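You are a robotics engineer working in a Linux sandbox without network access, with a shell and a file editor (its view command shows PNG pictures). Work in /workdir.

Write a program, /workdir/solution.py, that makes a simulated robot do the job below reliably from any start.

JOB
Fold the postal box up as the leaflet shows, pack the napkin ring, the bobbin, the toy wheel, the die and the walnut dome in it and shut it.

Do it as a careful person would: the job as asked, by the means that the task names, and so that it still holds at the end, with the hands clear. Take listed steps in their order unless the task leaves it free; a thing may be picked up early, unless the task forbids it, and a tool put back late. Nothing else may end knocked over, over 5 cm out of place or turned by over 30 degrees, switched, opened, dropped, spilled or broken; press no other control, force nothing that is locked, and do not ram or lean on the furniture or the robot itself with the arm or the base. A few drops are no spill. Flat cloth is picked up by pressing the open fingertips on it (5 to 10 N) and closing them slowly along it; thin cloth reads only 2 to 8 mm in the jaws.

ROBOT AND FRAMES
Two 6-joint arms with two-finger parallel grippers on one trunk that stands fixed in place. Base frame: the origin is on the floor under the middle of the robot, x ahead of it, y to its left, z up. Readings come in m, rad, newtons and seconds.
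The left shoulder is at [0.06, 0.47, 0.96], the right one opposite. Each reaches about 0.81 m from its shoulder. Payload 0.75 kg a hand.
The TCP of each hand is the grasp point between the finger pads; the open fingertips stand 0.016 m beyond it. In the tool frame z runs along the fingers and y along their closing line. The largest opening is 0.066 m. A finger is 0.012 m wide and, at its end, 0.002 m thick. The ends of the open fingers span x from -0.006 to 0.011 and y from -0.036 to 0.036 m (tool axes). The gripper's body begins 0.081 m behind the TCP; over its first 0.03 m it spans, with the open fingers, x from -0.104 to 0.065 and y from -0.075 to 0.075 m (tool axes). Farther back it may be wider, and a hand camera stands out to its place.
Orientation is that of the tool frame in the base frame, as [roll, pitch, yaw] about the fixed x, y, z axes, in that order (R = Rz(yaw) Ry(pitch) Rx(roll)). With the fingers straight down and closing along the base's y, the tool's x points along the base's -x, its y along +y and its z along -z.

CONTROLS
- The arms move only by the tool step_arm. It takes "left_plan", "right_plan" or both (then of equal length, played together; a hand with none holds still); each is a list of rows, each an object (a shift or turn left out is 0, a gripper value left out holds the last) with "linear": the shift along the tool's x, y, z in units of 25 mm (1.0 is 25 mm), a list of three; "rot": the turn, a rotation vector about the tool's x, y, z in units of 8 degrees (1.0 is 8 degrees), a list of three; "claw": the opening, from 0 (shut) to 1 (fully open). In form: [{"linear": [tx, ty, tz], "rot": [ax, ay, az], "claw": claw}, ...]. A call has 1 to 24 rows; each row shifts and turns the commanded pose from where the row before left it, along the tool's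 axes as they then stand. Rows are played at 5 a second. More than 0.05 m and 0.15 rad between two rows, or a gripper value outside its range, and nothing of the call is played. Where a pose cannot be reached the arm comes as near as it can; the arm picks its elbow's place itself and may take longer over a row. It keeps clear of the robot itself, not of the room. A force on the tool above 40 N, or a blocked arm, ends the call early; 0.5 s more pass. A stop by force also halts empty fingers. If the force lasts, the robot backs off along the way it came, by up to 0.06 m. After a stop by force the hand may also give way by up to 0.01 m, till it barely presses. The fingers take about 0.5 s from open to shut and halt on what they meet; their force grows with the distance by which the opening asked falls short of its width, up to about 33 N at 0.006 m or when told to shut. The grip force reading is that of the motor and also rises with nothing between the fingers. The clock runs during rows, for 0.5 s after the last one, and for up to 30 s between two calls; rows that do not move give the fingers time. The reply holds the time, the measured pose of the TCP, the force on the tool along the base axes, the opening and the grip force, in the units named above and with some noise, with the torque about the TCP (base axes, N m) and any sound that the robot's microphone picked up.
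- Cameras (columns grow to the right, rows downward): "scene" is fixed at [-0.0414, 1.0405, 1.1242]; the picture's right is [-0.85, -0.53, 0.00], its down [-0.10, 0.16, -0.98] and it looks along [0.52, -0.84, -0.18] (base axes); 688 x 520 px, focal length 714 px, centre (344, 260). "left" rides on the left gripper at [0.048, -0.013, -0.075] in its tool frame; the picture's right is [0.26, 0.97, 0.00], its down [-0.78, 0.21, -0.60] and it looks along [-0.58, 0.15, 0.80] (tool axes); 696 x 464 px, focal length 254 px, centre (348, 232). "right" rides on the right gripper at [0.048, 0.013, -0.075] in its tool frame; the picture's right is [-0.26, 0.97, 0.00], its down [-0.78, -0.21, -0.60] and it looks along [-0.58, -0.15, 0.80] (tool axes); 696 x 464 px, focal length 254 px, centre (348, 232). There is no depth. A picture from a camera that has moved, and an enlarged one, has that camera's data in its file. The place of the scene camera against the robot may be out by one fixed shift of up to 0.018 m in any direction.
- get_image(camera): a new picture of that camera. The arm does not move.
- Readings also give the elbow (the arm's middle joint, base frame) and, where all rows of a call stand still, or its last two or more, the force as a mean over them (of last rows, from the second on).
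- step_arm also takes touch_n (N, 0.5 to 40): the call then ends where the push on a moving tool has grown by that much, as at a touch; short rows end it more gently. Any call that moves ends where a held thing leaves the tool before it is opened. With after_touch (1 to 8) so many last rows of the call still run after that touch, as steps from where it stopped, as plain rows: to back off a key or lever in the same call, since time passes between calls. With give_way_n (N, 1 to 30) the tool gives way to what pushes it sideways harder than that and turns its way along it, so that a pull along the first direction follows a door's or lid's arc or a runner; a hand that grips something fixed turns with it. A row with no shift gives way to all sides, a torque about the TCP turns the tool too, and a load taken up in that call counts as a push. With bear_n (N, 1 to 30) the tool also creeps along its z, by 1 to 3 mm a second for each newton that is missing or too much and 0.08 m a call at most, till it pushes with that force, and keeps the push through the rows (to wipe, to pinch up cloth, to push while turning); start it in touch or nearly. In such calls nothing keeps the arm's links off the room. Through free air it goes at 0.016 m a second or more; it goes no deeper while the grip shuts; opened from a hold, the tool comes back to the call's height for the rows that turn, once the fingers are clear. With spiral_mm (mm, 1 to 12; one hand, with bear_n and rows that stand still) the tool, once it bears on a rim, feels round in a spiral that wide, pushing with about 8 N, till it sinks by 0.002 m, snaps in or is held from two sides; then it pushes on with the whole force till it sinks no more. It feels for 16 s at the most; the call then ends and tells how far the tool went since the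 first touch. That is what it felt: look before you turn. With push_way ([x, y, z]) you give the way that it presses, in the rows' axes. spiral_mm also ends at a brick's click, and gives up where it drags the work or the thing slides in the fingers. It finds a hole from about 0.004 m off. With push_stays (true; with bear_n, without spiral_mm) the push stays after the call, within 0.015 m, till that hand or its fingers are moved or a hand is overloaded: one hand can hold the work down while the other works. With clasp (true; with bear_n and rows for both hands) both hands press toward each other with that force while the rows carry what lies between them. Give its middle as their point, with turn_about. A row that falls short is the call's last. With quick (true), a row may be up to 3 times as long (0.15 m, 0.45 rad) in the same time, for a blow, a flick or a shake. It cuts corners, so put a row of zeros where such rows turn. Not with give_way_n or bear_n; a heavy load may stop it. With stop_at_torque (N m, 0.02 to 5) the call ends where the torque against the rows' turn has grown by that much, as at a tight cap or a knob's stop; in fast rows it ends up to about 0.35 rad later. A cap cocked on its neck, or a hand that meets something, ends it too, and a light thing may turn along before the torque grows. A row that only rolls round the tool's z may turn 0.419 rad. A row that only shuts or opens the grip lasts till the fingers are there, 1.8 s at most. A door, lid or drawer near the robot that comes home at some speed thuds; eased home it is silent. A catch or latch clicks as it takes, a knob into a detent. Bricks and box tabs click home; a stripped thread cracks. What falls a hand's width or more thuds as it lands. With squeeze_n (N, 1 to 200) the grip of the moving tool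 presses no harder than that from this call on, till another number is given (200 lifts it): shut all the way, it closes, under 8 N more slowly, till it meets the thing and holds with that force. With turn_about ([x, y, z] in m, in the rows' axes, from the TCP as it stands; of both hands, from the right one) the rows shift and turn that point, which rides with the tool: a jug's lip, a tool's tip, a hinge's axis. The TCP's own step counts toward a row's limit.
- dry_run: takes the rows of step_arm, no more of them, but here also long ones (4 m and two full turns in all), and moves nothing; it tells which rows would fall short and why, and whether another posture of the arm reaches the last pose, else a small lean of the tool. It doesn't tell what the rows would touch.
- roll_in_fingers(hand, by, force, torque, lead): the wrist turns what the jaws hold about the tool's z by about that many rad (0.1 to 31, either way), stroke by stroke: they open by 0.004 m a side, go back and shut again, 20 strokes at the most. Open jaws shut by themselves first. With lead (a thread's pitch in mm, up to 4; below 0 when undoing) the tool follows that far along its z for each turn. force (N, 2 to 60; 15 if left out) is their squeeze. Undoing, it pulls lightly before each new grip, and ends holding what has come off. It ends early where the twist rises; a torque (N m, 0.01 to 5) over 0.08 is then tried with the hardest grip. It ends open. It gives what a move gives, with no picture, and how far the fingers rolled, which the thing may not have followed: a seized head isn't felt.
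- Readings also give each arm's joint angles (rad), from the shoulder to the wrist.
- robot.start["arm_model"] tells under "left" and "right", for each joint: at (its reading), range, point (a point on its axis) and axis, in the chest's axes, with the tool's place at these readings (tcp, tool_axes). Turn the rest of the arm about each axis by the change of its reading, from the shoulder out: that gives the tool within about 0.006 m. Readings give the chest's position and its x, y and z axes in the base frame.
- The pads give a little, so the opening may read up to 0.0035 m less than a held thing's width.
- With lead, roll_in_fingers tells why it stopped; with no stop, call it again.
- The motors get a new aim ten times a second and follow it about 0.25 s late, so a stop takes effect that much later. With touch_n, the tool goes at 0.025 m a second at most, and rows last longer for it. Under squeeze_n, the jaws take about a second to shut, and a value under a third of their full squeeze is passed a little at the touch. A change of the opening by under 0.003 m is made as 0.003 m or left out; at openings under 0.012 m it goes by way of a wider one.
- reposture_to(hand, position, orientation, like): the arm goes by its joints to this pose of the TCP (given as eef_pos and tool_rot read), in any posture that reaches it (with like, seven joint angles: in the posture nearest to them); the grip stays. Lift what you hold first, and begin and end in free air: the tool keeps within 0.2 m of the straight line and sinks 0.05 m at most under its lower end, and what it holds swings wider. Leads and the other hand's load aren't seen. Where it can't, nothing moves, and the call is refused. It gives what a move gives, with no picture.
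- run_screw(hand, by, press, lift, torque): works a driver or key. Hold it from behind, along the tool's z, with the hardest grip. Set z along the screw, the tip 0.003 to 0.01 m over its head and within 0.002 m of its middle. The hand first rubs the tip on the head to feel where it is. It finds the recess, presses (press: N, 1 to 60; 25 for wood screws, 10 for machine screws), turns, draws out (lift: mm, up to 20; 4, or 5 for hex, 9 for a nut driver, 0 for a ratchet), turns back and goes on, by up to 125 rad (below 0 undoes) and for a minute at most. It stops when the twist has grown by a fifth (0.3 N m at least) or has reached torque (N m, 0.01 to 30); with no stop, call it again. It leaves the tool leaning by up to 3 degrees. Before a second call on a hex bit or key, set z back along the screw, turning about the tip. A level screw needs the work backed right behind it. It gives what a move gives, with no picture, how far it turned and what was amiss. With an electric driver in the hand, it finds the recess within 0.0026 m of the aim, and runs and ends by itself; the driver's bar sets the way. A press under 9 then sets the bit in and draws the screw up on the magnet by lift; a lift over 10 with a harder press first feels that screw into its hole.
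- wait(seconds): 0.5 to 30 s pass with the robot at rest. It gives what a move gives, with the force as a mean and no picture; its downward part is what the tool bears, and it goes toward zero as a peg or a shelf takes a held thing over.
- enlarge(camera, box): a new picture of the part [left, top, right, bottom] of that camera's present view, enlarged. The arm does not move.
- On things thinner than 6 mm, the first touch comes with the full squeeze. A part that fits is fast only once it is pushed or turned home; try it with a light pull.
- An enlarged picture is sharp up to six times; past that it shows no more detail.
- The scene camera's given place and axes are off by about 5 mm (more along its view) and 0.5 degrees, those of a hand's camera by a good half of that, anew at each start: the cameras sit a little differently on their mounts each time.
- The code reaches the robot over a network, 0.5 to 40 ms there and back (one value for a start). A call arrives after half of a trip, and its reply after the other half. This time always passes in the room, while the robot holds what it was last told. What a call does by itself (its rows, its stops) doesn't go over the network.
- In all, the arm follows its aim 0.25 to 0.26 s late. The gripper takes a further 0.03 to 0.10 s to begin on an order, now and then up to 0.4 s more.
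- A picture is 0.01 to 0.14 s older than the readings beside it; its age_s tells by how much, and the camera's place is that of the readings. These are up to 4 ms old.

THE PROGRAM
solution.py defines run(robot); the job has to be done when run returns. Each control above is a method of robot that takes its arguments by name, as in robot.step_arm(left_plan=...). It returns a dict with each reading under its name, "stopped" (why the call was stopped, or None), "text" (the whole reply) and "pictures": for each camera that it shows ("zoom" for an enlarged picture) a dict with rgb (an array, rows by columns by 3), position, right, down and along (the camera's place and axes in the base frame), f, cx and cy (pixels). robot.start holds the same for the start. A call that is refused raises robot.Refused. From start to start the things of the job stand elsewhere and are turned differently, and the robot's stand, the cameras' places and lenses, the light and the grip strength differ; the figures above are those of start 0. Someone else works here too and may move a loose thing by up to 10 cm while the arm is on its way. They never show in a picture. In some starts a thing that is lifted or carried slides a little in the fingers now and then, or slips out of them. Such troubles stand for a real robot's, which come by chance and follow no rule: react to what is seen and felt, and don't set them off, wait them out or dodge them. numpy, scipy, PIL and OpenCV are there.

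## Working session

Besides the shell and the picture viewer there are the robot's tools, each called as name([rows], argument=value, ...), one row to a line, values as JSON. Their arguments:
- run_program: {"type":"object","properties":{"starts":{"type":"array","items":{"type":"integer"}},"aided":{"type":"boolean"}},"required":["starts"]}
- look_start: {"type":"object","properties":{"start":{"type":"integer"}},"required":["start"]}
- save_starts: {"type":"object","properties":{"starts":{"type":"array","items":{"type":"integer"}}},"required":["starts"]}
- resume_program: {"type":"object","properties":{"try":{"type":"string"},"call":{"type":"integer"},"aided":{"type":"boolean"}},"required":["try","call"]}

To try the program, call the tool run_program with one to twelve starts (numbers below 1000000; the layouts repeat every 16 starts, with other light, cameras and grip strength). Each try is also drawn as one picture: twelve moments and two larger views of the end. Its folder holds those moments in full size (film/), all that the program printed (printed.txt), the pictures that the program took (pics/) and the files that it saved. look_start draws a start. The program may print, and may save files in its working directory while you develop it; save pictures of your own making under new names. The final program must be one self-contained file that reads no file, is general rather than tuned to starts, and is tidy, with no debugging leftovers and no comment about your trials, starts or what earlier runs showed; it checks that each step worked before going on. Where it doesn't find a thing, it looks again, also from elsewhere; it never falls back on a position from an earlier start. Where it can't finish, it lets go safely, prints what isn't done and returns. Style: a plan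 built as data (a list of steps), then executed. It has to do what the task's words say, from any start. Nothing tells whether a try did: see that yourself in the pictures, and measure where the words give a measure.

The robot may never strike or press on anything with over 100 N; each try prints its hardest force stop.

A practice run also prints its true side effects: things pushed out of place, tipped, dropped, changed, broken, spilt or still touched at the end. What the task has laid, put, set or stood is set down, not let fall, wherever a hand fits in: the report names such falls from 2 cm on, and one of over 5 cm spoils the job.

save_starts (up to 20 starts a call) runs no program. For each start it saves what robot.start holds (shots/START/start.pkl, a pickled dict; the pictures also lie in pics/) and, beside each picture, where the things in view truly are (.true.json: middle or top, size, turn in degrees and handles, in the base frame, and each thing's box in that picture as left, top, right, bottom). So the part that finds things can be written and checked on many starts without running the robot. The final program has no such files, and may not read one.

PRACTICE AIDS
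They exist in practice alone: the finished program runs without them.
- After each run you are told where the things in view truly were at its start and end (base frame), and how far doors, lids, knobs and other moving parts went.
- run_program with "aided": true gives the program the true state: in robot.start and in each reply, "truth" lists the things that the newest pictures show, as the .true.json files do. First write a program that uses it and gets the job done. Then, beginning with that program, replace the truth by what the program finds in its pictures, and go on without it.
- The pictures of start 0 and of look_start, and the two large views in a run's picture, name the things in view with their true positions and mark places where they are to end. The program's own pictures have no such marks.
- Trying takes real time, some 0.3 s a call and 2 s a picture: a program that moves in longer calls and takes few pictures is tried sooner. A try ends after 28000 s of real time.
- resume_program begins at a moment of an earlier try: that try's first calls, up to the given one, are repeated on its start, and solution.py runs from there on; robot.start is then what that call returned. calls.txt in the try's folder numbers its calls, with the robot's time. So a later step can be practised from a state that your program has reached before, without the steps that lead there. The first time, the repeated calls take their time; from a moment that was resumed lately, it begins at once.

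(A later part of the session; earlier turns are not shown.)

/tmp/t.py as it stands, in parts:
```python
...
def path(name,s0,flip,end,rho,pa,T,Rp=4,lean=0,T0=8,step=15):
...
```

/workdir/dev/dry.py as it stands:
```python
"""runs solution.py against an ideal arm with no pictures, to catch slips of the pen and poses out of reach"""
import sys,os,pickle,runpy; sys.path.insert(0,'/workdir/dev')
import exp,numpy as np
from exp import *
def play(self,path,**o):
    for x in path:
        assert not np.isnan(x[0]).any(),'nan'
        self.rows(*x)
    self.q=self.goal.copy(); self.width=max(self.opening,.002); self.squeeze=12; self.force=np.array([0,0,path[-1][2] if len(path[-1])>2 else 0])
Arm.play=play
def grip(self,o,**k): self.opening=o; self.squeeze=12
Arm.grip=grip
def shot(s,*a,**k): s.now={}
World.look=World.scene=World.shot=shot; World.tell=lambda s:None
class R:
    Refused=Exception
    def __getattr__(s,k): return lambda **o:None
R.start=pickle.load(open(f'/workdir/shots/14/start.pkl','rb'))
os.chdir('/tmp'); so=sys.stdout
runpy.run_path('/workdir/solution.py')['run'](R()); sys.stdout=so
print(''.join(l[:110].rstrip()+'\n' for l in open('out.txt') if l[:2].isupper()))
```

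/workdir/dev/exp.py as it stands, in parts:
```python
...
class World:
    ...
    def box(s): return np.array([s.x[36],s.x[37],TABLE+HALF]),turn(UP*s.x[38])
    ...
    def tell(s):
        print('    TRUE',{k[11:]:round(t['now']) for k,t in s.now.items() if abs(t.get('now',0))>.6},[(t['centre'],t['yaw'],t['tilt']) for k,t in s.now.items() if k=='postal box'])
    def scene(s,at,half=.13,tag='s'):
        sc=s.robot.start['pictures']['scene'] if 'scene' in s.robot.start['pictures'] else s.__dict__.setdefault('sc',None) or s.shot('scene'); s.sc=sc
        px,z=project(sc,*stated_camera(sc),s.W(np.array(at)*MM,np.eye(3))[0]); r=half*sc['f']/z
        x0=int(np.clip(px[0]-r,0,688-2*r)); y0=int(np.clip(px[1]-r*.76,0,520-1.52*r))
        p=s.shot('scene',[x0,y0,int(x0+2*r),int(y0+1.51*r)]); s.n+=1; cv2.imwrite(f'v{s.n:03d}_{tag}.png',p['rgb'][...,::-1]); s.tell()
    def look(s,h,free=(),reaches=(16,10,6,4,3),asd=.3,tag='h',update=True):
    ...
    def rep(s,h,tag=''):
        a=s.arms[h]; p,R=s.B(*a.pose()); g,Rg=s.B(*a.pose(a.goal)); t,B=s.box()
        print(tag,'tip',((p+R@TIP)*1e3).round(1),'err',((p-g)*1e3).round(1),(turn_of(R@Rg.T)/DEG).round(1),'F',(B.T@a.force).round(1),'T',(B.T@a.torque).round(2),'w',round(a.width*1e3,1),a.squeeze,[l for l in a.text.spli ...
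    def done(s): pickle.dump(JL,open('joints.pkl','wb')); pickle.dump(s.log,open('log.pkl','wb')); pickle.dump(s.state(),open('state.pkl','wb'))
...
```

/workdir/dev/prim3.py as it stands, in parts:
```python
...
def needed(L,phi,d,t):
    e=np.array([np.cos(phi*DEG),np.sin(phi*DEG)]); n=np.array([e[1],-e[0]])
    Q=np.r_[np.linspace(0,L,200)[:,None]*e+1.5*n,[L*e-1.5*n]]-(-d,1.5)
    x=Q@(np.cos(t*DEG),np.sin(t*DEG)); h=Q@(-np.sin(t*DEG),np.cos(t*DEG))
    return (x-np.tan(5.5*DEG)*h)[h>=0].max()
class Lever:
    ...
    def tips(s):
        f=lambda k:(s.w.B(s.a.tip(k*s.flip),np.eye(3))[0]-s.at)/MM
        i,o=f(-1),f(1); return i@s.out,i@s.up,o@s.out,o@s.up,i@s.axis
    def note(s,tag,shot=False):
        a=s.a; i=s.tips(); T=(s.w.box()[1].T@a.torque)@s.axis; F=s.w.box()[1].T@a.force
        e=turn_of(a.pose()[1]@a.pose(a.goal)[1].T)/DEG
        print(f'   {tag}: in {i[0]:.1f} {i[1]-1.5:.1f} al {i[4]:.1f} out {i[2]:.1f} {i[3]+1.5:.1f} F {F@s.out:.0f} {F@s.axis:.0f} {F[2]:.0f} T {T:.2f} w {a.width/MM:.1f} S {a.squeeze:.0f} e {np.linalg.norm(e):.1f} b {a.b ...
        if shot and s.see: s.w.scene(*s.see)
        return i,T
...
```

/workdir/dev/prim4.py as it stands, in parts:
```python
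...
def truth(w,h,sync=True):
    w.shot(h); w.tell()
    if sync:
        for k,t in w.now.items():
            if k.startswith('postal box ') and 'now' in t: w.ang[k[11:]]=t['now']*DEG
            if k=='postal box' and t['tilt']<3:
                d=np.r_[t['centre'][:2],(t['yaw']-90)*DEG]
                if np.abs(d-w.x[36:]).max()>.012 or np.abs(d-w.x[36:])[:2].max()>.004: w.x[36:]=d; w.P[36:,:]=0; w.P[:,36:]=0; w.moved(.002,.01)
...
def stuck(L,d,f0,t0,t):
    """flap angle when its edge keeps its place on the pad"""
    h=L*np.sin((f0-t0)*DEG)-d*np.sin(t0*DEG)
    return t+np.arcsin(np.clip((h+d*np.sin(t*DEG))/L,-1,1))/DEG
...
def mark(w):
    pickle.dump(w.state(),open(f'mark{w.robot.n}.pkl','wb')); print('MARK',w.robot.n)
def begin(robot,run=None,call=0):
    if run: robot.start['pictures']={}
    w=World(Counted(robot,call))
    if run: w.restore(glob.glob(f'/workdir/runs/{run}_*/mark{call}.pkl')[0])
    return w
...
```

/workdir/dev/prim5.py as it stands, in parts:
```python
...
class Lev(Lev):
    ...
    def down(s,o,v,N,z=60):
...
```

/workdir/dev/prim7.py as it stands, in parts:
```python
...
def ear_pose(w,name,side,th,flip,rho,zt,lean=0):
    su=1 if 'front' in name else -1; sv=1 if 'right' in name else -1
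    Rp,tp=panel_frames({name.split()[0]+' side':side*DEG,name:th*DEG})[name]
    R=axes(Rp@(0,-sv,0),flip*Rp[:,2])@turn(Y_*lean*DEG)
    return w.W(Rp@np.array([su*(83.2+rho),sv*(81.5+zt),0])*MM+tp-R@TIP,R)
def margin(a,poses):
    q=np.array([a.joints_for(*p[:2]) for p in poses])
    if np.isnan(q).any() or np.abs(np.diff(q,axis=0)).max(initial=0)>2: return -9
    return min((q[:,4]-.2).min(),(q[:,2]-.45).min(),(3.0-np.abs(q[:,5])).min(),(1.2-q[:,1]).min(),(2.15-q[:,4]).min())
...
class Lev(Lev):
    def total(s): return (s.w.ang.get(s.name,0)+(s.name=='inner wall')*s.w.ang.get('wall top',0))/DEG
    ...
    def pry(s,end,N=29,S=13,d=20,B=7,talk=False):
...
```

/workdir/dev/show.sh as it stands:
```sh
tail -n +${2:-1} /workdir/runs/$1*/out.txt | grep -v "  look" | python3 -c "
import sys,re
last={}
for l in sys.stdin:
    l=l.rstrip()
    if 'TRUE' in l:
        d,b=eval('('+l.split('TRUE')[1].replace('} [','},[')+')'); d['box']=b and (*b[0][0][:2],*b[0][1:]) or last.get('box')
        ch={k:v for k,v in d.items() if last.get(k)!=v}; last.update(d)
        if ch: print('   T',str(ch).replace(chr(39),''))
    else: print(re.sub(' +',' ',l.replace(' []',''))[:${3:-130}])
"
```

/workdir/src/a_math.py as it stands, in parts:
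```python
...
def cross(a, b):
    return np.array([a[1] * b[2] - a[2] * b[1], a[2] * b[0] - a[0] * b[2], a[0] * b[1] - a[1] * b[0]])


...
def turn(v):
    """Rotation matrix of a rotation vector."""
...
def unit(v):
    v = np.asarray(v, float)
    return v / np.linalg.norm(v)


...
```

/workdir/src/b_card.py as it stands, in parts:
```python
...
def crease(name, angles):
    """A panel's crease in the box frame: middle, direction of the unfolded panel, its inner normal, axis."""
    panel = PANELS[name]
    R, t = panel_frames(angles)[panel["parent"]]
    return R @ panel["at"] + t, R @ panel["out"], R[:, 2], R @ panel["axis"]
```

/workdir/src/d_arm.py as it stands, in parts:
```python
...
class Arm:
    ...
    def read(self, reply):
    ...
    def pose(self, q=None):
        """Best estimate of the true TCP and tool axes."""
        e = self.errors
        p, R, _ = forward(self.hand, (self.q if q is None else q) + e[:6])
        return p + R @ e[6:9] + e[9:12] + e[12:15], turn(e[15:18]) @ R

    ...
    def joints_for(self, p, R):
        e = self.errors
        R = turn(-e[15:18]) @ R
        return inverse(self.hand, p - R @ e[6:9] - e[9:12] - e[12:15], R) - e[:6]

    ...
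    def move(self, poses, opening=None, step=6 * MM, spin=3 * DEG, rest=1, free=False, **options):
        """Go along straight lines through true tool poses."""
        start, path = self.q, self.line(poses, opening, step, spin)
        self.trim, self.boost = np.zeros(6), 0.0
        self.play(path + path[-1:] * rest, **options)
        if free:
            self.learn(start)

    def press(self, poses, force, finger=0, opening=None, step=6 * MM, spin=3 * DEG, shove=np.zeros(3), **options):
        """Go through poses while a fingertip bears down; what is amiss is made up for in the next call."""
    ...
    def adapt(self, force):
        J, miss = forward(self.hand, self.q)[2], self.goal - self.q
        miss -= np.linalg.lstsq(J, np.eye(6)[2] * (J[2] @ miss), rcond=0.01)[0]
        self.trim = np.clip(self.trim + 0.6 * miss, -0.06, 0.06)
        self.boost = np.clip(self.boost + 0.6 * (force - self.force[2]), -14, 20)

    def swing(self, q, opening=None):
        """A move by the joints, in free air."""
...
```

```bash
cd /workdir; cat dev/prim7.py; bash dev/show.sh 056 1 140
```

```text
from prim6 import *
def ear_pose(w,name,side,th,flip,rho,zt,lean=0):
    su=1 if 'front' in name else -1; sv=1 if 'right' in name else -1
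    Rp,tp=panel_frames({name.split()[0]+' side':side*DEG,name:th*DEG})[name]
    R=axes(Rp@(0,-sv,0),flip*Rp[:,2])@turn(Y_*lean*DEG)
    return w.W(Rp@np.array([su*(83.2+rho),sv*(81.5+zt),0])*MM+tp-R@TIP,R)
def margin(a,poses):
    q=np.array([a.joints_for(*p[:2]) for p in poses])
    if np.isnan(q).any() or np.abs(np.diff(q,axis=0)).max(initial=0)>2: return -9
    return min((q[:,4]-.2).min(),(q[:,2]-.45).min(),(3.0-np.abs(q[:,5])).min(),(1.2-q[:,1]).min(),(2.15-q[:,4]).min())
def ear2(w,h,name,end=158,N=8,rho=36,zt=26,up=87):
    a=w.arms[h]; s0=w.ang[name.split()[0]+' side']/DEG; t0=w.ang.get(name,0)/DEG
    flip=max((1,-1),key=lambda f:margin(a,[ear_pose(w,name,up,t,f,rho,zt) for t in np.linspace(t0,end,9)]))
    at=lambda s,t,z=zt:ear_pose(w,name,s,t,flip,rho,z); print('EAR',name,flip,round(s0),round(t0))
    a.swing(a.joints_for(*at(s0,t0,75)),.03); w.look(h,reaches=(24,16,10,6,4,3)); truth(w,h)
    a.move([at(s0,t0,50)],free=True); a.move([at(s0,t0)],free=True); a.grip(0,squeeze_n=200); w.rep(h,'grip')
    a.press([at(up,t0)],N); w.rep(h,'down')
    for ts in np.array_split(np.linspace(t0,end,21)[1:],4):
        a.press([at(up,t) for t in ts],N,spin=8.3*DEG); w.rep(h,f'ear {ts[-1]:.0f}'); w.shot(h); w.tell()
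    a.press([at(up,t) for t in np.linspace(end,92,9)[1:]],N*.7,spin=8.3*DEG,step=10*MM)
    a.move([(*at(up,92),.024)]); a.move([at(up,92,80)],step=12*MM); truth(w,h)
class Lev(Lev):
    def total(s): return (s.w.ang.get(s.name,0)+(s.name=='inner wall')*s.w.ang.get('wall top',0))/DEG
    def phi(s,tag):
        s.w.shot(s.h); n=s.w.now; g=lambda k:n.get('postal box '+k,{}).get('now',np.nan)
        s.note(f'{tag} phi {g(s.name):.0f}'+(f'+{g("wall top"):.0f}' if s.name=='inner wall' else ''))
    def pry(s,end,N=29,S=13,d=20,B=7,talk=False):
        a,L=s.a,s.L; f0=s.total(); v=L*np.cos(f0*DEG)+4+2*np.sin(f0*DEG); o=min(66,v+d); print('PRY',s.name,round(f0),end)
        t=t0=s.down(o,v,N); d=o-v-1
        gap=lambda t:needed(L,stuck(L,d,f0,t0,t),d,t)
        a.grip((gap(t0)-10)*MM,squeeze_n=S)
        for k in range(3):
            if a.squeeze>S*.6: break
            a.grip(a.opening)
        i=s.note('sq')[0]; v=i[0]; inward=-s.w.box()[1]@s.out
        way=[t0]
        while way[-1]<end: way.append(min(end,way[-1]+min(1+.25*(way[-1]-t0),3)))
        for ts in np.array_split(way[1:],len(way)//3):
            off=a.width/MM-gap(t); c=min(a.opening,(gap(ts[-1])+off-7)*MM); c=a.opening if a.opening-c<1e-4 else min(c,a.opening-3.1*MM)
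            k=lambda x,hi,lo:np.interp(x,(15,27),(hi,min(hi,lo)))
            a.play([(a.joints_for(*s.pose(x,gap(x)+off,v)),c,k(x,N,25),-s.flip,inward*k(x,B,3)*min(1,(x-t0)/3)) for x in ts],squeeze_n=S if t<14 else 11); t=ts[-1]; a.adapt(k(t,N,25))
            (s.phi if talk else s.note)(f'{t:.0f} exp {gap(t)+off:.1f} {stuck(L,d,f0,t0,t):.0f}')
            if a.width/MM-gap(t)-off<-4.5 or a.squeeze<3: print('LOST'); break
        s.phi('end'); s.off(t)
def ear2(w,h,name,end=160,N=14,rho=36,zt=26,up=86):
    a=w.arms[h]; s0=w.ang[name.split()[0]+' side']/DEG; t0=w.ang.get(name,0)/DEG
    flip=max((1,-1),key=lambda f:margin(a,[ear_pose(w,name,up,t,f,rho,zt) for t in np.linspace(t0,end,9)]))
    def at(s,t,z=0):
        p,R=ear_pose(w,name,up,t,flip,rho,zt); p2,R2=ear_pose(w,name,s,t,flip,rho,zt+5); p3,R3=ear_pose(w,name,up,t,flip,rho,zt+5)
        return p+(p2+R2@TIP-p3-R3@TIP)*[1,1,0]+UP*z*MM,R
    print('EAR',name,flip,round(s0),round(t0))
    a.swing(a.joints_for(*at(s0,t0,45)),.03); w.look(h,reaches=(24,16,10,6,4,3)); truth(w,h)
    a.move([at(s0,t0,22)],free=True); a.move([at(s0,t0)],free=True); a.grip(0,squeeze_n=200); w.rep(h,'grip')
    a.press([at(up,t0)],N-4); a.press([at(up,t0)],N); w.rep(h,'down')
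    for ts in np.array_split(np.linspace(t0,end,21)[1:],5):
        a.press([at(up,t) for t in ts],N,spin=8.3*DEG); w.rep(h,f'ear {ts[-1]:.0f}')
    a.press([at(up,t) for t in np.linspace(end,92,9)[1:]],N*.7,spin=8.3*DEG,step=10*MM)
    a.move([(*at(up,92),.024)]); a.move([at(up,92,50)],step=12*MM); truth(w,h)
def ear2(w,h,name,end=160,N=12,rho=36,zt=26,up=87,side=83):
    a=w.arms[h]; s0=w.ang[name.split()[0]+' side']/DEG; t0=w.ang.get(name,0)/DEG
    flip=max((1,-1),key=lambda f:margin(a,[ear_pose(w,name,up,t,f,rho,zt) for t in np.linspace(t0,end,9)]))
    def at(s,t,z=0):
        p,R=ear_pose(w,name,up,t,flip,rho,zt); p2,R2=ear_pose(w,name,s,t,flip,rho,zt)
        return p2+R2@TIP-R@TIP+UP*z*MM,R
    print('EAR',name,flip,round(s0),round(t0))
    a.swing(a.joints_for(*at(s0,t0,45)),.03); w.look(h,reaches=(24,16,10,6,4,3)); truth(w,h)
    a.move([at(s0,t0,22)],free=True); a.move([at(s0,t0)],free=True); a.grip(0,squeeze_n=200); w.rep(h,'grip')
    a.move([at(side,t0+12,1)],spin=4*DEG); w.shot(h); w.tell()
    a.press([at(side,t0+14)],N-4); w.rep(h,'down'); w.shot(h); w.tell()
    for ts in np.array_split(np.linspace(t0+14,end,20)[1:],5):
        a.press([at(side,t) for t in ts],N,spin=8.3*DEG); w.rep(h,f'ear {ts[-1]:.0f}'); w.shot(h); w.tell()
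        if a.width>.0045: break
    a.press([at(side,t) for t in np.linspace(ts[-1],92,9)[1:]],N*.7,spin=8.3*DEG,step=10*MM)
    a.move([(*at(side,92),.024)]); a.move([at(side,92,50)],step=12*MM); truth(w,h)
def ear2(w,h,name,end=163,rho=36,zt=26,up=87,side=84):
    a=w.arms[h]; s0=w.ang[name.split()[0]+' side']/DEG; t0=w.ang.get(name,0)/DEG
    flip=max((1,-1),key=lambda f:margin(a,[ear_pose(w,name,up,t,f,rho,zt) for t in np.linspace(t0,end,9)]))
    def at(s,t,z=0):
        p,R=ear_pose(w,name,up,t,flip,rho,zt); p2,R2=ear_pose(w,name,s,t,flip,rho,zt)
        return p2+R2@TIP-R@TIP+UP*z*MM,R
    print('EAR',name,flip,round(s0),round(t0))
    a.swing(a.joints_for(*at(s0,t0,45)),.03); w.look(h,reaches=(24,16,10,6,4,3)); truth(w,h)
    a.move([at(s0,t0,22)],free=True); a.move([at(s0,t0)],free=True); a.grip(0,squeeze_n=200); w.rep(h,'grip')
    for ts in np.array_split(np.linspace(t0,end,22)[1:],3):
        a.move([at(side,t) for t in ts],spin=8.3*DEG,step=12*MM,rest=0); w.rep(h,f'ear {ts[-1]:.0f}'); w.shot(h); w.tell()
    a.move([at(side,t) for t in np.linspace(ts[-1],92,10)[1:]],spin=8.3*DEG,step=10*MM,rest=0)
    a.move([(*at(side,92),.024)]); a.move([at(side,92,50)],step=12*MM); truth(w,h)
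def ear2(w,h,name,end=163,rho=36,zt=25,up=87,side=84,lift=3):
    a=w.arms[h]; s0=w.ang[name.split()[0]+' side']/DEG; t0=w.ang.get(name,0)/DEG
    flip=max((1,-1),key=lambda f:margin(a,[ear_pose(w,name,up,t,f,rho,zt) for t in np.linspace(t0,end,9)]))
    def at(s,t,z=0):
        p,R=ear_pose(w,name,up,t,flip,rho,zt); p2,R2=ear_pose(w,name,s,t,flip,rho,zt)
        return p2+R2@TIP-R@TIP+UP*z*MM,R
    print('EAR',name,flip,round(s0),round(t0))
    a.swing(a.joints_for(*at(s0,t0,45)),.03); w.look(h,reaches=(24,16,10,6,4,3)); truth(w,h)
    a.move([at(s0,t0,22)],free=True); a.move([at(s0,t0)],free=True); a.grip(0,squeeze_n=200); w.rep(h,'grip')
    z=lift+(a.pose()[0]-at(s0,t0)[0])[2]/MM
    a.move([at(side,t0,z)]); w.rep(h,'lift'); w.shot(h); w.tell()
    a.move([at(side,t0+22,z),at(side,t0+44,z)],spin=24*DEG,step=.03,rest=0,quick=True); w.rep(h,'flick'); w.shot(h); w.tell()
    for ts in np.array_split(np.linspace(t0+44,end,16)[1:],2):
        a.move([at(side,t,z) for t in ts],spin=8.3*DEG,step=12*MM,rest=0); w.rep(h,f'ear {ts[-1]:.0f}'); w.shot(h); w.tell()
    a.move([at(side,t,z) for t in np.linspace(ts[-1],92,10)[1:]],spin=8.3*DEG,step=10*MM,rest=0)
    a.move([(*at(side,92),.024)]); a.move([at(side,92,50)],step=12*MM); truth(w,h)
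def sweep_poses(name,pa,a0,a1,flip,lean=0,rho=33,r0=33):
    su=1 if 'front' in name else -1; sv=1 if 'right' in name else -1; L=55 if su>0 else 49
    H=np.array([83.2*su,81.5*sv]); pol=lambda r,a:H+r*np.array([su*np.cos(a*DEG),-sv*np.sin(a*DEG)]); P=pol(L+5,pa); out=[]
    for x in np.linspace(a0,a1,int((a1-a0)/7)+2):
        Q=pol(np.interp(x,(a0,a0+25),(r0,rho)),x); p,R,o=straddle(P,Q,np.arctan(7/np.linalg.norm(Q-P))/DEG,flip,lean); out.append((p*MM,R,min(o*MM,OPEN),x))
    return out
def sweep(w,h,name,pa,a0,a1,r0=33,N=14):
    a=w.arms[h]; opts=[(f,l) for l in (0,10,-10,20,-20) for f in (1,-1)]
    score=lambda o:min(.3,margin(a,[w.W(p+UP*z,R) for p,R,_,_ in sweep_poses(name,pa,a0,a1,*o,r0=r0)[::2] for z in (0,)]),margin(a,[w.W(p+UP*.06,R) for p,R,_,_ in sweep_poses(name,pa,a0,a1,*o,r0=r0)[:1]]))-abs(o[1])*.004
    flip,lean=max(opts,key=score); path=sweep_poses(name,pa,a0,a1,flip,lean,r0=r0); print('SWEEP',name,flip,lean,round(score((flip,lean)),2),[round(path[i][2]*1e3) for i in (0,-1)])
    at=lambda i,z=0:(*w.W(path[i][0]+UP*z*MM,path[i][1]),path[i][2])
    a.swing(a.joints_for(*at(0,65)[:2]),at(0)[2]); w.look(h,reaches=(24,16,10,6,4,3)); truth(w,h)
    a.move([at(0,45)],free=True); a.move([at(0,8)],free=True,step=10*MM); a.move([at(0)],step=4*MM,rest=0); a.press([at(0)],N,-flip); w.rep(h,'down')
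    for ii in np.array_split(np.arange(1,len(path)),3):
        a.press([at(i) for i in ii],N,-flip,squeeze_n=200,spin=8*DEG,step=8*MM); w.rep(h,f'ear {path[ii[-1]][3]:.0f}'); w.shot(h); w.tell()
    back=[i for i in range(len(path)) if path[i][3]>=.55*a1-22][::-1]
    a.press([at(i) for i in back[2::2]],N*.8,-flip,spin=8.3*DEG,step=14*MM); a.move([at(back[2::2][-1],65)],step=14*MM); truth(w,h)
def ear3(w,h,name):
    sweep(w,h,name,45,-33,55,r0=37); sweep(w,h,name,78,3,148)
def ear3(w,h,name,end=161,rho=36,zt=25,up=87,side=83,lift=6,pitch=9,N=9):
    a=w.arms[h]; s0=w.ang[name.split()[0]+' side']/DEG; t0=w.ang.get(name,0)/DEG
    flip=max((1,-1),key=lambda f:margin(a,[ear_pose(w,name,up,t,f,rho,zt) for t in np.linspace(t0,end,9)]))
    def at(s,t,z=0,k=0):
        p,R=ear_pose(w,name,up,t,flip,rho,zt); p2,R2=ear_pose(w,name,s,t,flip,rho,zt); p0,R0=ear_pose(w,name,up,t,flip,0,zt)
        R=turn(unit(cross(p-p0,UP))*k*DEG)@R
        return p2+R2@TIP-R@TIP+UP*z*MM,R
    print('EAR',name,flip,round(s0),round(t0))
    a.swing(a.joints_for(*at(s0,t0,45)),.03); w.look(h,reaches=(24,16,10,6,4,3)); truth(w,h)
    a.move([at(s0,t0,22,-pitch/2)],free=True); a.move([at(s0,t0,0,-pitch/2)],free=True); a.grip(0,squeeze_n=200); w.rep(h,'grip')
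    a.move([at(side,t0+4,lift,pitch/2)],rest=0); w.rep(h,'lift'); w.shot(h); w.tell()
    a.move([at(side,t0+t,lift,pitch*(.5+t/120)) for t in (12,20,28,36,44)],spin=8.3*DEG,step=.03,rest=0); w.rep(h,'break'); w.shot(h); w.tell()
    for ts in np.array_split(np.linspace(t0+44,end,16)[1:],3):
        a.press([at(side,t,np.interp(t,(44,70),(lift,0)),np.interp(t,(44,80),(pitch*.8,0))) for t in ts],N,spin=8.3*DEG,step=12*MM); w.rep(h,f'ear {ts[-1]:.0f}'); w.shot(h); w.tell()
    a.move([at(side,t) for t in np.linspace(ts[-1],92,10)[1:]],spin=8.3*DEG,step=10*MM,rest=0)
    a.move([(*at(side,92),.024)]); a.move([at(side,92,50)],step=12*MM); truth(w,h)
EAR left back ear 1 74 0
   T {left side: 74, right back ear: 80, right side: 79, box: (0.466, -0.364, -169.0, 0)}
grip tip [-119.2 -87.5 23.2] err [ 0. 0.6 -0.9] [-0.2 0. 0. ] F [0.6 2.1 3. ] T [-0.09 -0. 0. ] w 1.8 31.1
lift tip [-119.5 -82.7 29.8] err [-0.4 -0.8 -1.4] [ 0. -0.1 -0.3] F [-0.6 -7.2 -1. ] T [ 0.13 -0.26 -0.04] w 1.8 31.0
   T {left back ear: 3, back wall: -1, left side: 86, box: (0.471, -0.361, -171.0, 2)}
break tip [-109.8 -59.6 32.7] err [-0.8 -0.1 -1.2] [ 0.4 -0. 0.1] F [-0.2 4.4 0.3] T [-0.14 -0.19 0.03] w 1.8 31.3
   T {left back ear: 42, left side: 83, box: (0.47, -0.362, -171.0, 2)}
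ear 83 tip [-86.4 -47.8 22.7] err [ 1.1 1. -6.6] [ 1.1 -0.2 0.4] F [ 0.6 -2. 6.3] T [-0.01 -0.02 0.1 ] w 1.8 30.9
   T {left back ear: 76, back wall: 1, left side: 91, box: (0.479, -0.353, -175.0, 1)}
ear 122 tip [-65.1 -51.3 22.3] err [-1. 2.8 -6.3] [ 0.4 -0.1 0.9] F [-0.1 4.8 13.3] T [-0.26 -0.02 0.25] w 2.1 30.6
   T {left back ear: 80, left side: 92, box: (0.535, -0.321, 151.0, 0)}
ear 161 tip [-47.9 -72.9 21.9] err [ 1.2 0. -4.3] [ 0. -0.1 -0.5] F [2.4 7.5 9.7] T [-0.38 -0.03 0.02] w 2.3 31.2
   T {left back ear: 122, left side: 93, front wall: 1}
   T {left back ear: 54, left side: 74, box: (0.536, -0.32, 152.0, 0)}
EAR left front ear 1 74 0
FAILED out of the right arm's reach
```

```bash
cd /workdir; cat > dev/prim8.py <<'EOF'
from prim7 import *
def ear3(w,h,name,end=163,rho=36,zt=25,up=87,side=83,lift=6,pitch=9):
    a=w.arms[h]; s0=w.ang[name.split()[0]+' side']/DEG; t0=w.ang.get(name,0)/DEG
    flip=max((1,-1),key=lambda f:margin(a,[ear_pose(w,name,up,t,f,rho,zt) for t in np.linspace(t0,end,9)]))
    def at(s,t,z=0,k=0):
        p,R=ear_pose(w,name,up,t,flip,rho,zt); p2,R2=ear_pose(w,name,s,t,flip,rho,zt); p0,R0=ear_pose(w,name,up,t,flip,0,zt)
        R=turn(unit(cross(p-p0,UP))*k*DEG)@R
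        return p2+R2@TIP-R@TIP+UP*z*MM,R
    print('EAR',name,flip,round(s0),round(t0))
    a.swing(a.joints_for(*at(s0,t0,45)),.03); w.look(h,reaches=(24,16,10,6,4,3)); truth(w,h)
    a.move([at(s0,t0,22,-pitch/2)],free=True); a.move([at(s0,t0,0,-pitch/2)],free=True); a.grip(0,squeeze_n=200); w.rep(h,'grip')
    a.move([at(side,t0+4,lift,pitch/2)],rest=0)
    a.move([at(side,t0+t,lift,pitch*(.5+t/120)) for t in (12,20,28,36,44)],spin=8.3*DEG,step=.03,rest=0); w.rep(h,'break'); w.shot(h); w.tell()
    for ts in np.array_split(np.linspace(t0+44,end,16)[1:],3):
        a.move([at(side,t,np.interp(t,(44,100),(lift,3)),np.interp(t,(44,100),(pitch*.87,pitch*.4))) for t in ts],spin=8.3*DEG,step=12*MM,rest=0); w.rep(h,f'ear {ts[-1]:.0f}'); w.shot(h); w.tell()
    a.move([at(side,t,3,pitch*.3) for t in np.linspace(ts[-1],92,10)[1:]],spin=8.3*DEG,step=10*MM,rest=0)
    a.move([(*at(side,92,2),.024)]); a.move([at(side,92,50)],step=12*MM); truth(w,h)
EOF
cat > solution.py <<'EOF'
import sys; sys.path.insert(0,'/workdir/dev')
from prim8 import *
def run(robot):
    w=begin(robot,'048',348); a=w.arms['right']; h='right'
    try:
        ear3(w,h,'left back ear'); ear3(w,h,'left front ear'); mark(w)
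        l=Lev(w,'inner wall',0,1,0); l.free=['inner wall','wall top']
        l.pry(42,talk=True); mark(w); w.scene((100,0,20))
    except Failed as e: print('FAILED',e)
    finally: w.done()
EOF
python3 dev/dry.py
```

```text
EAR left back ear 1 74 0
EAR left front ear -1 74 0
MARK 348
PRY inner wall 0 42
LOST
MARK 348
```

resume_program(try="048_start14", call=348, aided=true)

```text
start 14: the program ran to its end; ended at 476 s after 62 calls; force stops 0; side effects: none; picture: runs/057_start14/film.png
truly, at the start (base frame, m): postal box middle [0.531, -0.196, 0.741], turned -175.0 degrees; napkin ring middle [0.456, 0.033, 0.754], turned -90.0 degrees; postal box inside top [0.531, -0.197, 0.743], turned -175.0 degrees; bobbin middle [0.549, 0.169, 0.756], turned -86.0 degrees; toy wheel middle [0.604, 0.059, 0.75], turned -82.0 degrees; die middle [0.572, 0.23, 0.755], turned -72.0 degrees; walnut dome middle [0.642, 0.137, 0.754], turned -84.0 degrees; postal box right side middle [0.428, -0.205, 0.741], turned to 0.0 degrees (shut 90.0, open 0.0); postal box right front ear middle [0.418, -0.095, 0.741], turned to -0.0 degrees (shut 90.0, open 0.0); postal box right back ear middle [0.438, -0.312, 0.741], turned to 0.0 degrees (shut 90.0, open 0.0); postal box front wall middle [0.521, -0.088, 0.741], turned to -0.0 degrees (shut 90.0, open 0.0); postal box wall top middle [0.519, -0.063, 0.741], turned to 0.0 degrees (shut 90.0, open 0.0); postal box inner wall middle [0.517, -0.039, 0.741], turned to 0.0 degrees (shut 90.0, open 0.0); postal box back wall middle [0.54, -0.304, 0.741], turned to -0.0 degrees (shut 90.0, open 0.0); brass corner pin middle [0.347, 0.433, 0.788], turned -90.0 degrees; brass corner pin middle [0.299,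 0.433, 0.788], turned -90.0 degrees
truly, at the end (base frame, m): postal box middle [0.503, -0.362, 0.742], turned -170.0 degrees; napkin ring middle [0.456, 0.033, 0.754], turned -90.0 degrees; postal box inside top [0.503, -0.364, 0.743], turned -170.0 degrees; bobbin middle [0.549, 0.169, 0.756], turned -86.0 degrees; toy wheel middle [0.604, 0.059, 0.75], turned -82.0 degrees; die middle [0.572, 0.23, 0.755], turned -72.0 degrees; walnut dome middle [0.642, 0.137, 0.754], turned -84.0 degrees; postal box inner wall middle [0.475, -0.207, 0.745], turned to 5.3 degrees (shut 90.0, open 0.0); postal box wall top middle [0.479, -0.231, 0.742], turned to 2.3 degrees (shut 90.0, open 0.0); postal box front wall middle [0.483, -0.256, 0.742], turned to -0.0 degrees (shut 90.0, open 0.0); postal box left front ear middle [0.547, -0.265, 0.769], turned to 79.9 degrees (shut 90.0, open 0.0); postal box right front ear middle [0.428, -0.286, 0.768], turned to 78.5 degrees (shut 90.0, open 0.0); postal box left side middle [0.589, -0.346, 0.762], turned to 74.6 degrees (shut 90.0, open 0.0); postal box right side middle [0.419, -0.378, 0.763], turned to 78.6 degrees (shut 90.0, open 0.0); postal box left back ear middle [0.582, -0.437, 0.769], turned to 79.4 degrees (shut 90.0, open 0.0); postal box right back ear middle [0.457, -0.46, 0.767], turned to 79.6 degrees (shut 90.0, open 0.0)
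truly, parts that move: postal box right side turns from 90 (shut) to 0 (open) degrees: 0 at the start, 0 to 78.8 on the way, 78.6 at the end; postal box right front ear turns from 90 (shut) to 0 (open) degrees: -0 at the start, -0 to 78.5 on the way, 78.5 at the end; postal box right back ear turns from 90 (shut) to 0 (open) degrees: 0 at the start, 0 to 79.6 on the way, 79.6 at the end; postal box front wall turns from 90 (shut) to 0 (open) degrees: -0 at the start, -0.2 to 1.2 on the way, -0 at the end; postal box wall top turns from 90 (shut) to 0 (open) degrees: 0 at the start, -0.2 to 15.1 on the way, 2.3 at the end; postal box inner wall turns from 90 (shut) to 0 (open) degrees: 0 at the start, 0 to 22.6 on the way, 5.3 at the end; postal box back wall turns from 90 (shut) to 0 (open) degrees: -0 at the start, -1.4 to 1.9 on the way, -0 at the end; postal box left side turns from 90 (shut) to 0 (open) degrees: 74.3 at the start, 74.3 to 87 on the way, 74.6 at the end
```

```bash
cd /workdir; bash dev/show.sh 057 1 120
```

```text
EAR left back ear 1 74 0
   T {left side: 74, right back ear: 80, right side: 79, box: (0.466, -0.364, -169.0, 0)}
grip tip [-119. -87.6 23.4] err [ 0.1 0.4 -0.7] [ 0. -0.3 -0.1] F [-0.2 -1.6 4.9] T [ 0.2 -0.15 0.03] w 1.8 31.1
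break tip [-109.2 -59.6 33.6] err [-0.3 0. -0.3] [ 0.2 -0.1 0.5] F [-0.1 4.8 -0.4] T [-0.07 -0.12 0.03] w 1.8 30.7
   T {left back ear: 42, back wall: -1, left side: 84, box: (0.47, -0.362, -171.0, 2)}
ear 84 tip [-88. -49.5 31.1] err [-0.9 -0.5 -2. ] [0.3 0.1 0.4] F [-1.7 -5.7 -1.7] T [0.13 0.07 0.05] w 1.8 31.6
   T {left back ear: 80, left side: 85, box: (0.475, -0.36, -172.0, 2)}
ear 123 tip [-64.1 -55.4 31. ] err [-0.7 -0.6 -0.4] [-0.1 0.2 0.3] F [0.5 4.3 1.2] T [ 0.17 -0.04 0.06] w 1.8 30.7
   T {left back ear: 119, left side: 86, front wall: 1, box: (0.477, -0.36, -173.0, 2)}
ear 163 tip [-49.6 -74.4 28.5] err [-0.8 -0.3 -0.5] [-0.2 0. 0.3] F [1. 6.1 0.9] T [ 0.05 -0.07 0.06] w 1.8 30.7
   T {left back ear: 154, left side: 87, box: (0.481, -0.355, -177.0, 1)}
   T {left back ear: 80, left side: 74, box: (0.482, -0.353, -177.0, 0)}
EAR left front ear -1 74 0
   T {right front ear: 78}
grip tip [119.8 -87.9 23.1] err [ 0.7 0.3 -0.9] [ 0. 0.1 -0.1] F [-1.6 3.6 3.1] T [ 0.12 0.02 -0.04] w 1.8 31.1
break tip [109.7 -58.8 33. ] err [ 0.5 0.9 -0.9] [ 0.3 0. -0.2] F [-0.6 1.3 -2. ] T [-0.13 0.14 -0.04] w 1.8 31.0
   T {left front ear: 42, left side: 83, back wall: 2, box: (0.485, -0.354, -176.0, 2)}
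ear 84 tip [ 87.8 -48.9 30.9] err [ 0.6 0.2 -2.2] [-0.1 -0. -0.2] F [ 2.2 -8.2 -1.4] T [ 0.15 -0.01 -0.01] w 1.8 30.9
   T {left front ear: 82, left side: 85, box: (0.489, -0.353, -176.0, 2)}
ear 123 tip [ 64.3 -54.4 29.4] err [ 0.8 0.3 -2.1] [-0.1 -0. -0.2] F [-1.5 4. -0.2] T [ 0.21 0.03 -0.04] w 1.8 30.9
   T {left front ear: 121, left side: 87, back wall: 1, box: (0.49, -0.351, -176.0, 1)}
ear 163 tip [ 50.1 -74.9 29.2] err [ 1.3 -0.7 0.1] [-0.3 -0.1 -0.1] F [-2. 6. 1.7] T [ 0.13 0.05 -0.04] w 1.8 31.0
   T {left front ear: 154, left back ear: 79, box: (0.5, -0.357, -169.0, 1)}
   T {left front ear: 80, left side: 75, box: (0.503, -0.36, -170.0, 0)}
MARK 387
PRY inner wall 0 42
 press: in -19.9 -1.1 al -1.3 out 44.2 -1.5 F -1 -0 26 T -0.90 w 64.2 S 1 e 0.4 b 2
 sq: in -20.1 -1.3 al -1.1 out 39.1 -1.6 F -2 -4 33 T -0.98 w 59.3 S 12 e 0.5 b 2
 1 exp 59.1 6 phi 3+4: in -19.9 -1.3 al -1.0 out 39.2 2.9 F 9 2 31 T -0.98 w 59.1 S 10 e 0.2 b 1
 9 exp 58.3 17 phi 8+9: in -19.9 -0.9 al -1.1 out 38.1 10.9 F 8 -1 31 T -0.85 w 58.7 S 10 e 0.2 b -0
 18 exp 57.2 30 phi 15+14: in -20.1 -0.7 al -0.9 out 34.8 19.4 F 10 -2 28 T -0.55 w 57.5 S 12 e 0.3 b -0
 27 exp 55.4 43 phi 23+15: in -12.5 0.0 al -0.3 out 31.1 25.0 F 9 1 20 T -0.18 w 48.8 S 8 e 1.0 b 3
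LOST
 end phi 23+15: in -12.5 0.0 al -0.3 out 31.1 25.0 F 9 1 20 T -0.18 w 48.8 S 8 e 1.0 b 3
   T {inner wall: 5, wall top: 2, box: (0.503, -0.362, -170.0, 0)}
MARK 408
```

```bash
cd /workdir; cat >> dev/prim8.py <<'EOF'
class Lev(Lev):
    def __init__(s,w,name,along=0,flip=1,lean=0,h='right'):
        super().__init__(w,name,along,flip,lean,h); s.two=name=='inner wall'; s.extra=0
        if s.two:
            at,s.out,s.up,s.axis=crease('wall top',w.ang); s.at=at+s.axis*along*MM+s.out*3.5*MM; s.L=43.5; s.free=['inner wall','wall top']
        if name=='front wall': s.L=48; s.extra=3; s.free=['front wall','inner wall','wall top']
    def phi(s,tag):
        s.w.shot(s.h); n=s.w.now; g=lambda k:n.get('postal box '+k,{}).get('now',np.nan)
        s.note(f'{tag} phi '+'+'.join(f'{g(k):.0f}' for k in s.free))
    def pry(s,end,N=29,S=13,d=20,B=7,talk=False,soft=(22,38)):
        a,L=s.a,s.L; f0=s.total(); v=L*np.cos(f0*DEG)+4+2*np.sin(f0*DEG)+s.extra; o=min(66,v+d); print('PRY',s.name,round(f0),end)
        t=t0=s.down(o,v,N); d=o-v-1
        gap=lambda t:needed(L,stuck(L,d,f0,t0,t),d,t)
        a.grip((gap(t0)-10)*MM,squeeze_n=S)
        for k in range(3):
            if a.squeeze>S*.6: break
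            a.grip(a.opening)
        i=s.note('sq')[0]; v=i[0]; inward=-s.w.box()[1]@s.out
        way=[t0]
        while way[-1]<end: way.append(min(end,way[-1]+min(1+.25*(way[-1]-t0),3)))
        for ts in np.array_split(way[1:],len(way)//3):
            off=a.width/MM-gap(t); c=min(a.opening,(gap(ts[-1])+off-7)*MM); c=a.opening if a.opening-c<1e-4 else min(c,a.opening-3.1*MM)
            k=lambda x,hi,lo:np.interp(x,soft,(hi,min(hi,lo)))
            a.play([(a.joints_for(*s.pose(x,gap(x)+off,v)),c,k(x,N,27),-s.flip,inward*k(x,B,4)*min(1,(x-t0)/3)) for x in ts],squeeze_n=S if t<soft[0] else S-2); t=ts[-1]; a.adapt(k(t,N,27))
            (s.phi if talk else s.note)(f'{t:.0f} exp {gap(t)+off:.1f} {stuck(L,d,f0,t0,t):.0f}')
            if a.width/MM-gap(t)-off<-4.5 or a.squeeze<3: print('LOST'); break
        s.off(t)
    def roll(s,end,N=26,S=16,T=40,dmax=99):
        a,w,L=s.a,s.w,s.L; f0=s.total(); v=L*np.cos(f0*DEG)+5; o=min(66,v+L+8,v+dmax); print('ROLL',s.name,round(f0),end)
        t0=s.down(o,v,N-6); d=-s.tips()[0]
        T=min(T,np.arcsin(min(1,(L-15)/d))/DEG) if end>145 else T
        f1=min(end-15,T+65)
        way=[(t0+(T-t0)*k,f0+(f1-f0)*k**.8) for k in np.linspace(0,1,13)[1:]]+[(T-(f>140)*(f-140)*.2,f) for f in np.linspace(f1,end,7)[1:]]
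        def at(t,f,pre=3.5): o=needed(L,f,d,t); return (*s.pose(t,o-pre/3,-d),(o-pre)*MM)
        for k in range(0,18,3):
            a.press([at(*x) for x in way[k:k+3]],N,-s.flip,squeeze_n=S,spin=5*DEG); s.phi(f'{way[k+2][0]:.0f} {way[k+2][1]:.0f} o {a.opening*1e3:.1f}')
        r=.585*(end-14-14*s.two)
        a.press([at(T,f,0) for f in np.linspace(end,r+10,5)[1:]],N*.6,-s.flip); s.off(T)
EOF
cat > solution.py <<'EOF'
import sys; sys.path.insert(0,'/workdir/dev')
from prim8 import *
def run(robot):
    w=begin(robot,'057',387); a=w.arms['right']; h='right'
    try:
        l=Lev(w,'inner wall',0,1,0)
        l.pry(44,talk=True); mark(w)
        if l.total()>15:
            l.roll(135); mark(w); l.roll(168); mark(w); w.scene((100,0,20))
    except Failed as e: print('FAILED',e)
    finally: w.done()
EOF
python3 dev/dry.py
```

```text
PRY inner wall 0 44
LOST
MARK 387
```

resume_program(try="057_start14", call=387, aided=true)

```text
start 14: the program ran to its end; ended at 478 s after 22 calls; force stops 0; side effects: none; picture: runs/058_start14/film.png
truly, at the start (base frame, m): postal box middle [0.531, -0.196, 0.741], turned -175.0 degrees; napkin ring middle [0.456, 0.033, 0.754], turned -90.0 degrees; postal box inside top [0.531, -0.197, 0.743], turned -175.0 degrees; bobbin middle [0.549, 0.169, 0.756], turned -86.0 degrees; toy wheel middle [0.604, 0.059, 0.75], turned -82.0 degrees; die middle [0.572, 0.23, 0.755], turned -72.0 degrees; walnut dome middle [0.642, 0.137, 0.754], turned -84.0 degrees; postal box right side middle [0.428, -0.205, 0.741], turned to 0.0 degrees (shut 90.0, open 0.0); postal box right front ear middle [0.418, -0.095, 0.741], turned to -0.0 degrees (shut 90.0, open 0.0); postal box right back ear middle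 [0.438, -0.312, 0.741], turned to 0.0 degrees (shut 90.0, open 0.0); postal box front wall middle [0.521, -0.088, 0.741], turned to -0.0 degrees (shut 90.0, open 0.0); postal box wall top middle [0.519, -0.063, 0.741], turned to 0.0 degrees (shut 90.0, open 0.0); postal box inner wall middle [0.517, -0.039, 0.741], turned to 0.0 degrees (shut 90.0, open 0.0); postal box back wall middle [0.54, -0.304, 0.741], turned to -0.0 degrees (shut 90.0, open 0.0); brass corner pin middle [0.347, 0.433, 0.788], turned -90.0 degrees; brass corner pin middle [0.299, 0.433, 0.788], turned -90.0 degrees
truly, at the end (base frame, m): postal box middle [0.509, -0.364, 0.742], turned -169.0 degrees; napkin ring middle [0.456, 0.033, 0.754], turned -90.0 degrees; postal box inside top [0.509, -0.366, 0.743], turned -169.0 degrees; bobbin middle [0.549, 0.169, 0.756], turned -86.0 degrees; toy wheel middle [0.604, 0.059, 0.75], turned -82.0 degrees; die middle [0.572, 0.23, 0.755], turned -72.0 degrees; walnut dome middle [0.642, 0.137, 0.754], turned -84.0 degrees; postal box inner wall middle [0.479, -0.21, 0.747], turned to 12.1 degrees (shut 90.0, open 0.0); postal box wall top middle [0.484, -0.234, 0.742], turned to 2.4 degrees (shut 90.0, open 0.0); postal box front wall middle [0.488, -0.258, 0.742], turned to -0.0 degrees (shut 90.0, open 0.0); postal box right front ear middle [0.434, -0.289, 0.768], turned to 78.5 degrees (shut 90.0, open 0.0); postal box left front ear middle [0.553, -0.266, 0.769], turned to 79.8 degrees (shut 90.0, open 0.0); postal box right side middle [0.425, -0.381, 0.763], turned to 78.6 degrees (shut 90.0, open 0.0); postal box left side middle [0.595, -0.348, 0.762], turned to 74.6 degrees (shut 90.0, open 0.0); postal box right back ear middle [0.464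, -0.462, 0.767], turned to 79.6 degrees (shut 90.0, open 0.0); postal box left back ear middle [0.588, -0.438, 0.769], turned to 79.4 degrees (shut 90.0, open 0.0)
truly, parts that move: postal box right side turns from 90 (shut) to 0 (open) degrees: 0 at the start, 0 to 78.8 on the way, 78.6 at the end; postal box right front ear turns from 90 (shut) to 0 (open) degrees: -0 at the start, -0 to 78.5 on the way, 78.5 at the end; postal box right back ear turns from 90 (shut) to 0 (open) degrees: 0 at the start, 0 to 79.6 on the way, 79.6 at the end; postal box front wall turns from 90 (shut) to 0 (open) degrees: -0 at the start, -0.2 to 1.2 on the way, -0 at the end; postal box wall top turns from 90 (shut) to 0 (open) degrees: 0 at the start, -0.2 to 15.3 on the way, 2.4 at the end; postal box inner wall turns from 90 (shut) to 0 (open) degrees: 0 at the start, 0 to 35.7 on the way, 12.1 at the end; postal box back wall turns from 90 (shut) to 0 (open) degrees: -0 at the start, -1.4 to 1.9 on the way, -0 at the end; postal box left side turns from 90 (shut) to 0 (open) degrees: 74.3 at the start, 74.3 to 87 on the way, 74.6 at the end
```

```bash
cd /workdir; bash dev/show.sh 058 1 120
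```

```text
PRY inner wall 0 44
   T {front wall: 1, left front ear: 80, right front ear: 78, left side: 75, right side: 79, left back ear: 79, right back ear: 80, box: (0.503, -0.36, -170.0, 0)}
 press: in -19.7 -1.1 al -2.8 out 46.2 -1.5 F -3 -8 28 T -0.98 w 66.0 S 1 e 0.7 b -0
 sq: in -19.1 -1.3 al -2.4 out 43.4 -1.7 F -4 -8 31 T -1.01 w 62.6 S 11 e 0.8 b -0
 1 exp 62.4 5 phi 3+4: in -19.1 -1.1 al -2.2 out 43.2 3.2 F 7 -3 29 T -0.90 w 62.3 S 12 e 0.7 b -0
 9 exp 61.6 16 phi 8+9: in -19.2 -1.3 al -2.5 out 41.8 10.6 F 5 -8 31 T -0.97 w 61.6 S 11 e 0.6 b -1
 18 exp 60.2 28 phi 14+14: in -20.8 -0.4 al 5.1 out 34.8 19.8 F 8 -4 22 T -0.45 w 58.2 S 12 e 1.7 b 3
 27 exp 56.3 41 phi 25+15: in -17.9 -0.0 al 4.7 out 30.6 26.9 F 8 3 23 T -0.24 w 54.1 S 8 e 1.6 b 6
 36 exp 52.9 53 phi 36+13: in -13.1 0.2 al 3.1 out 25.3 30.6 F 9 6 24 T -0.09 w 47.1 S 8 e 0.7 b 8
LOST
   T {inner wall: 12, wall top: 2, box: (0.509, -0.364, -169.0, 0)}
MARK 409
```

```bash
cd /workdir; python3 - <<'EOF'
s=open('dev/prim8.py').read()
s=s.replace("squeeze_n=S if t<soft[0] else S-2)","squeeze_n=max(4,S-.27*max(0,ts.mean())))").replace(" or a.squeeze<3: print('LOST')",": print('LOST')").replace("soft=(22,38)","soft=(5,25)").replace("B=7,talk","B=6,talk").replace("k(x,N,27)","k(x,N,28)").replace("k(t,N,27)","k(t,N,28)")
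open('dev/prim8.py','w').write(s)
EOF
```

```text
(no output)
```

resume_program(try="057_start14", call=387, aided=true)

```text
start 14: the program ran to its end; ended at 536 s after 74 calls; force stops 0; side effects: none; picture: runs/059_start14/film.png
truly, at the start (base frame, m): postal box middle [0.531, -0.196, 0.741], turned -175.0 degrees; napkin ring middle [0.456, 0.033, 0.754], turned -90.0 degrees; postal box inside top [0.531, -0.197, 0.743], turned -175.0 degrees; bobbin middle [0.549, 0.169, 0.756], turned -86.0 degrees; toy wheel middle [0.604, 0.059, 0.75], turned -82.0 degrees; die middle [0.572, 0.23, 0.755], turned -72.0 degrees; walnut dome middle [0.642, 0.137, 0.754], turned -84.0 degrees; postal box right side middle [0.428, -0.205, 0.741], turned to 0.0 degrees (shut 90.0, open 0.0); postal box right front ear middle [0.418, -0.095, 0.741], turned to -0.0 degrees (shut 90.0, open 0.0); postal box right back ear middle [0.438, -0.312, 0.741], turned to 0.0 degrees (shut 90.0, open 0.0); postal box front wall middle [0.521, -0.088, 0.741], turned to -0.0 degrees (shut 90.0, open 0.0); postal box wall top middle [0.519, -0.063, 0.741], turned to 0.0 degrees (shut 90.0, open 0.0); postal box inner wall middle [0.517, -0.039, 0.741], turned to 0.0 degrees (shut 90.0, open 0.0); postal box back wall middle [0.54, -0.304, 0.741], turned to -0.0 degrees (shut 90.0, open 0.0); brass corner pin middle [0.347, 0.433, 0.788], turned -90.0 degrees; brass corner pin middle [0.299, 0.433, 0.788], turned -90.0 degrees
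truly, at the end (base frame, m): postal box middle [0.51, -0.395, 0.742], turned -170.0 degrees; napkin ring middle [0.456, 0.033, 0.754], turned -90.0 degrees; postal box inside top [0.511, -0.397, 0.743], turned -170.0 degrees; bobbin middle [0.549, 0.169, 0.756], turned -86.0 degrees; toy wheel middle [0.604, 0.059, 0.75], turned -82.0 degrees; die middle [0.572, 0.23, 0.755], turned -72.0 degrees; walnut dome middle [0.642, 0.137, 0.754], turned -84.0 degrees; postal box inner wall middle [0.487, -0.262, 0.769], turned to 3.3 degrees (shut 90.0, open 0.0); postal box wall top middle [0.488, -0.267, 0.745], turned to 75.8 degrees (shut 90.0, open 0.0); postal box front wall middle [0.492, -0.288, 0.741], turned to 0.0 degrees (shut 90.0, open 0.0); postal box left front ear middle [0.556, -0.298, 0.769], turned to 79.9 degrees (shut 90.0, open 0.0); postal box right front ear middle [0.436, -0.318, 0.768], turned to 79.0 degrees (shut 90.0, open 0.0); postal box left side middle [0.597, -0.38, 0.762], turned to 74.1 degrees (shut 90.0, open 0.0); postal box right side middle [0.426, -0.41, 0.763], turned to 78.5 degrees (shut 90.0, open 0.0); postal box left back ear middle [0.589, -0.47, 0.769], turned to 79.2 degrees (shut 90.0, open 0.0); postal box right back ear middle [0.464, -0.492, 0.767], turned to 79.5 degrees (shut 90.0, open 0.0)
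truly, parts that move: postal box right side turns from 90 (shut) to 0 (open) degrees: 0 at the start, 0 to 78.6 on the way, 78.5 at the end; postal box right front ear turns from 90 (shut) to 0 (open) degrees: -0 at the start, -0 to 83.6 on the way, 79 at the end; postal box right back ear turns from 90 (shut) to 0 (open) degrees: 0 at the start, 0 to 79.6 on the way, 79.5 at the end; postal box front wall turns from 90 (shut) to 0 (open) degrees: -0 at the start, -0.4 to 0.8 on the way, 0 at the end; postal box wall top turns from 90 (shut) to 0 (open) degrees: 0 at the start, 0 to 142.5 on the way, 75.8 at the end; postal box inner wall turns from 90 (shut) to 0 (open) degrees: 0 at the start, -4.9 to 19.1 on the way, 3.3 at the end; postal box back wall turns from 90 (shut) to 0 (open) degrees: -0 at the start, -0.2 to -0 on the way, -0 at the end; postal box left front ear turns from 90 (shut) to 0 (open) degrees: 79.9 at the start, 79.7 to 83.6 on the way, 79.9 at the end
```

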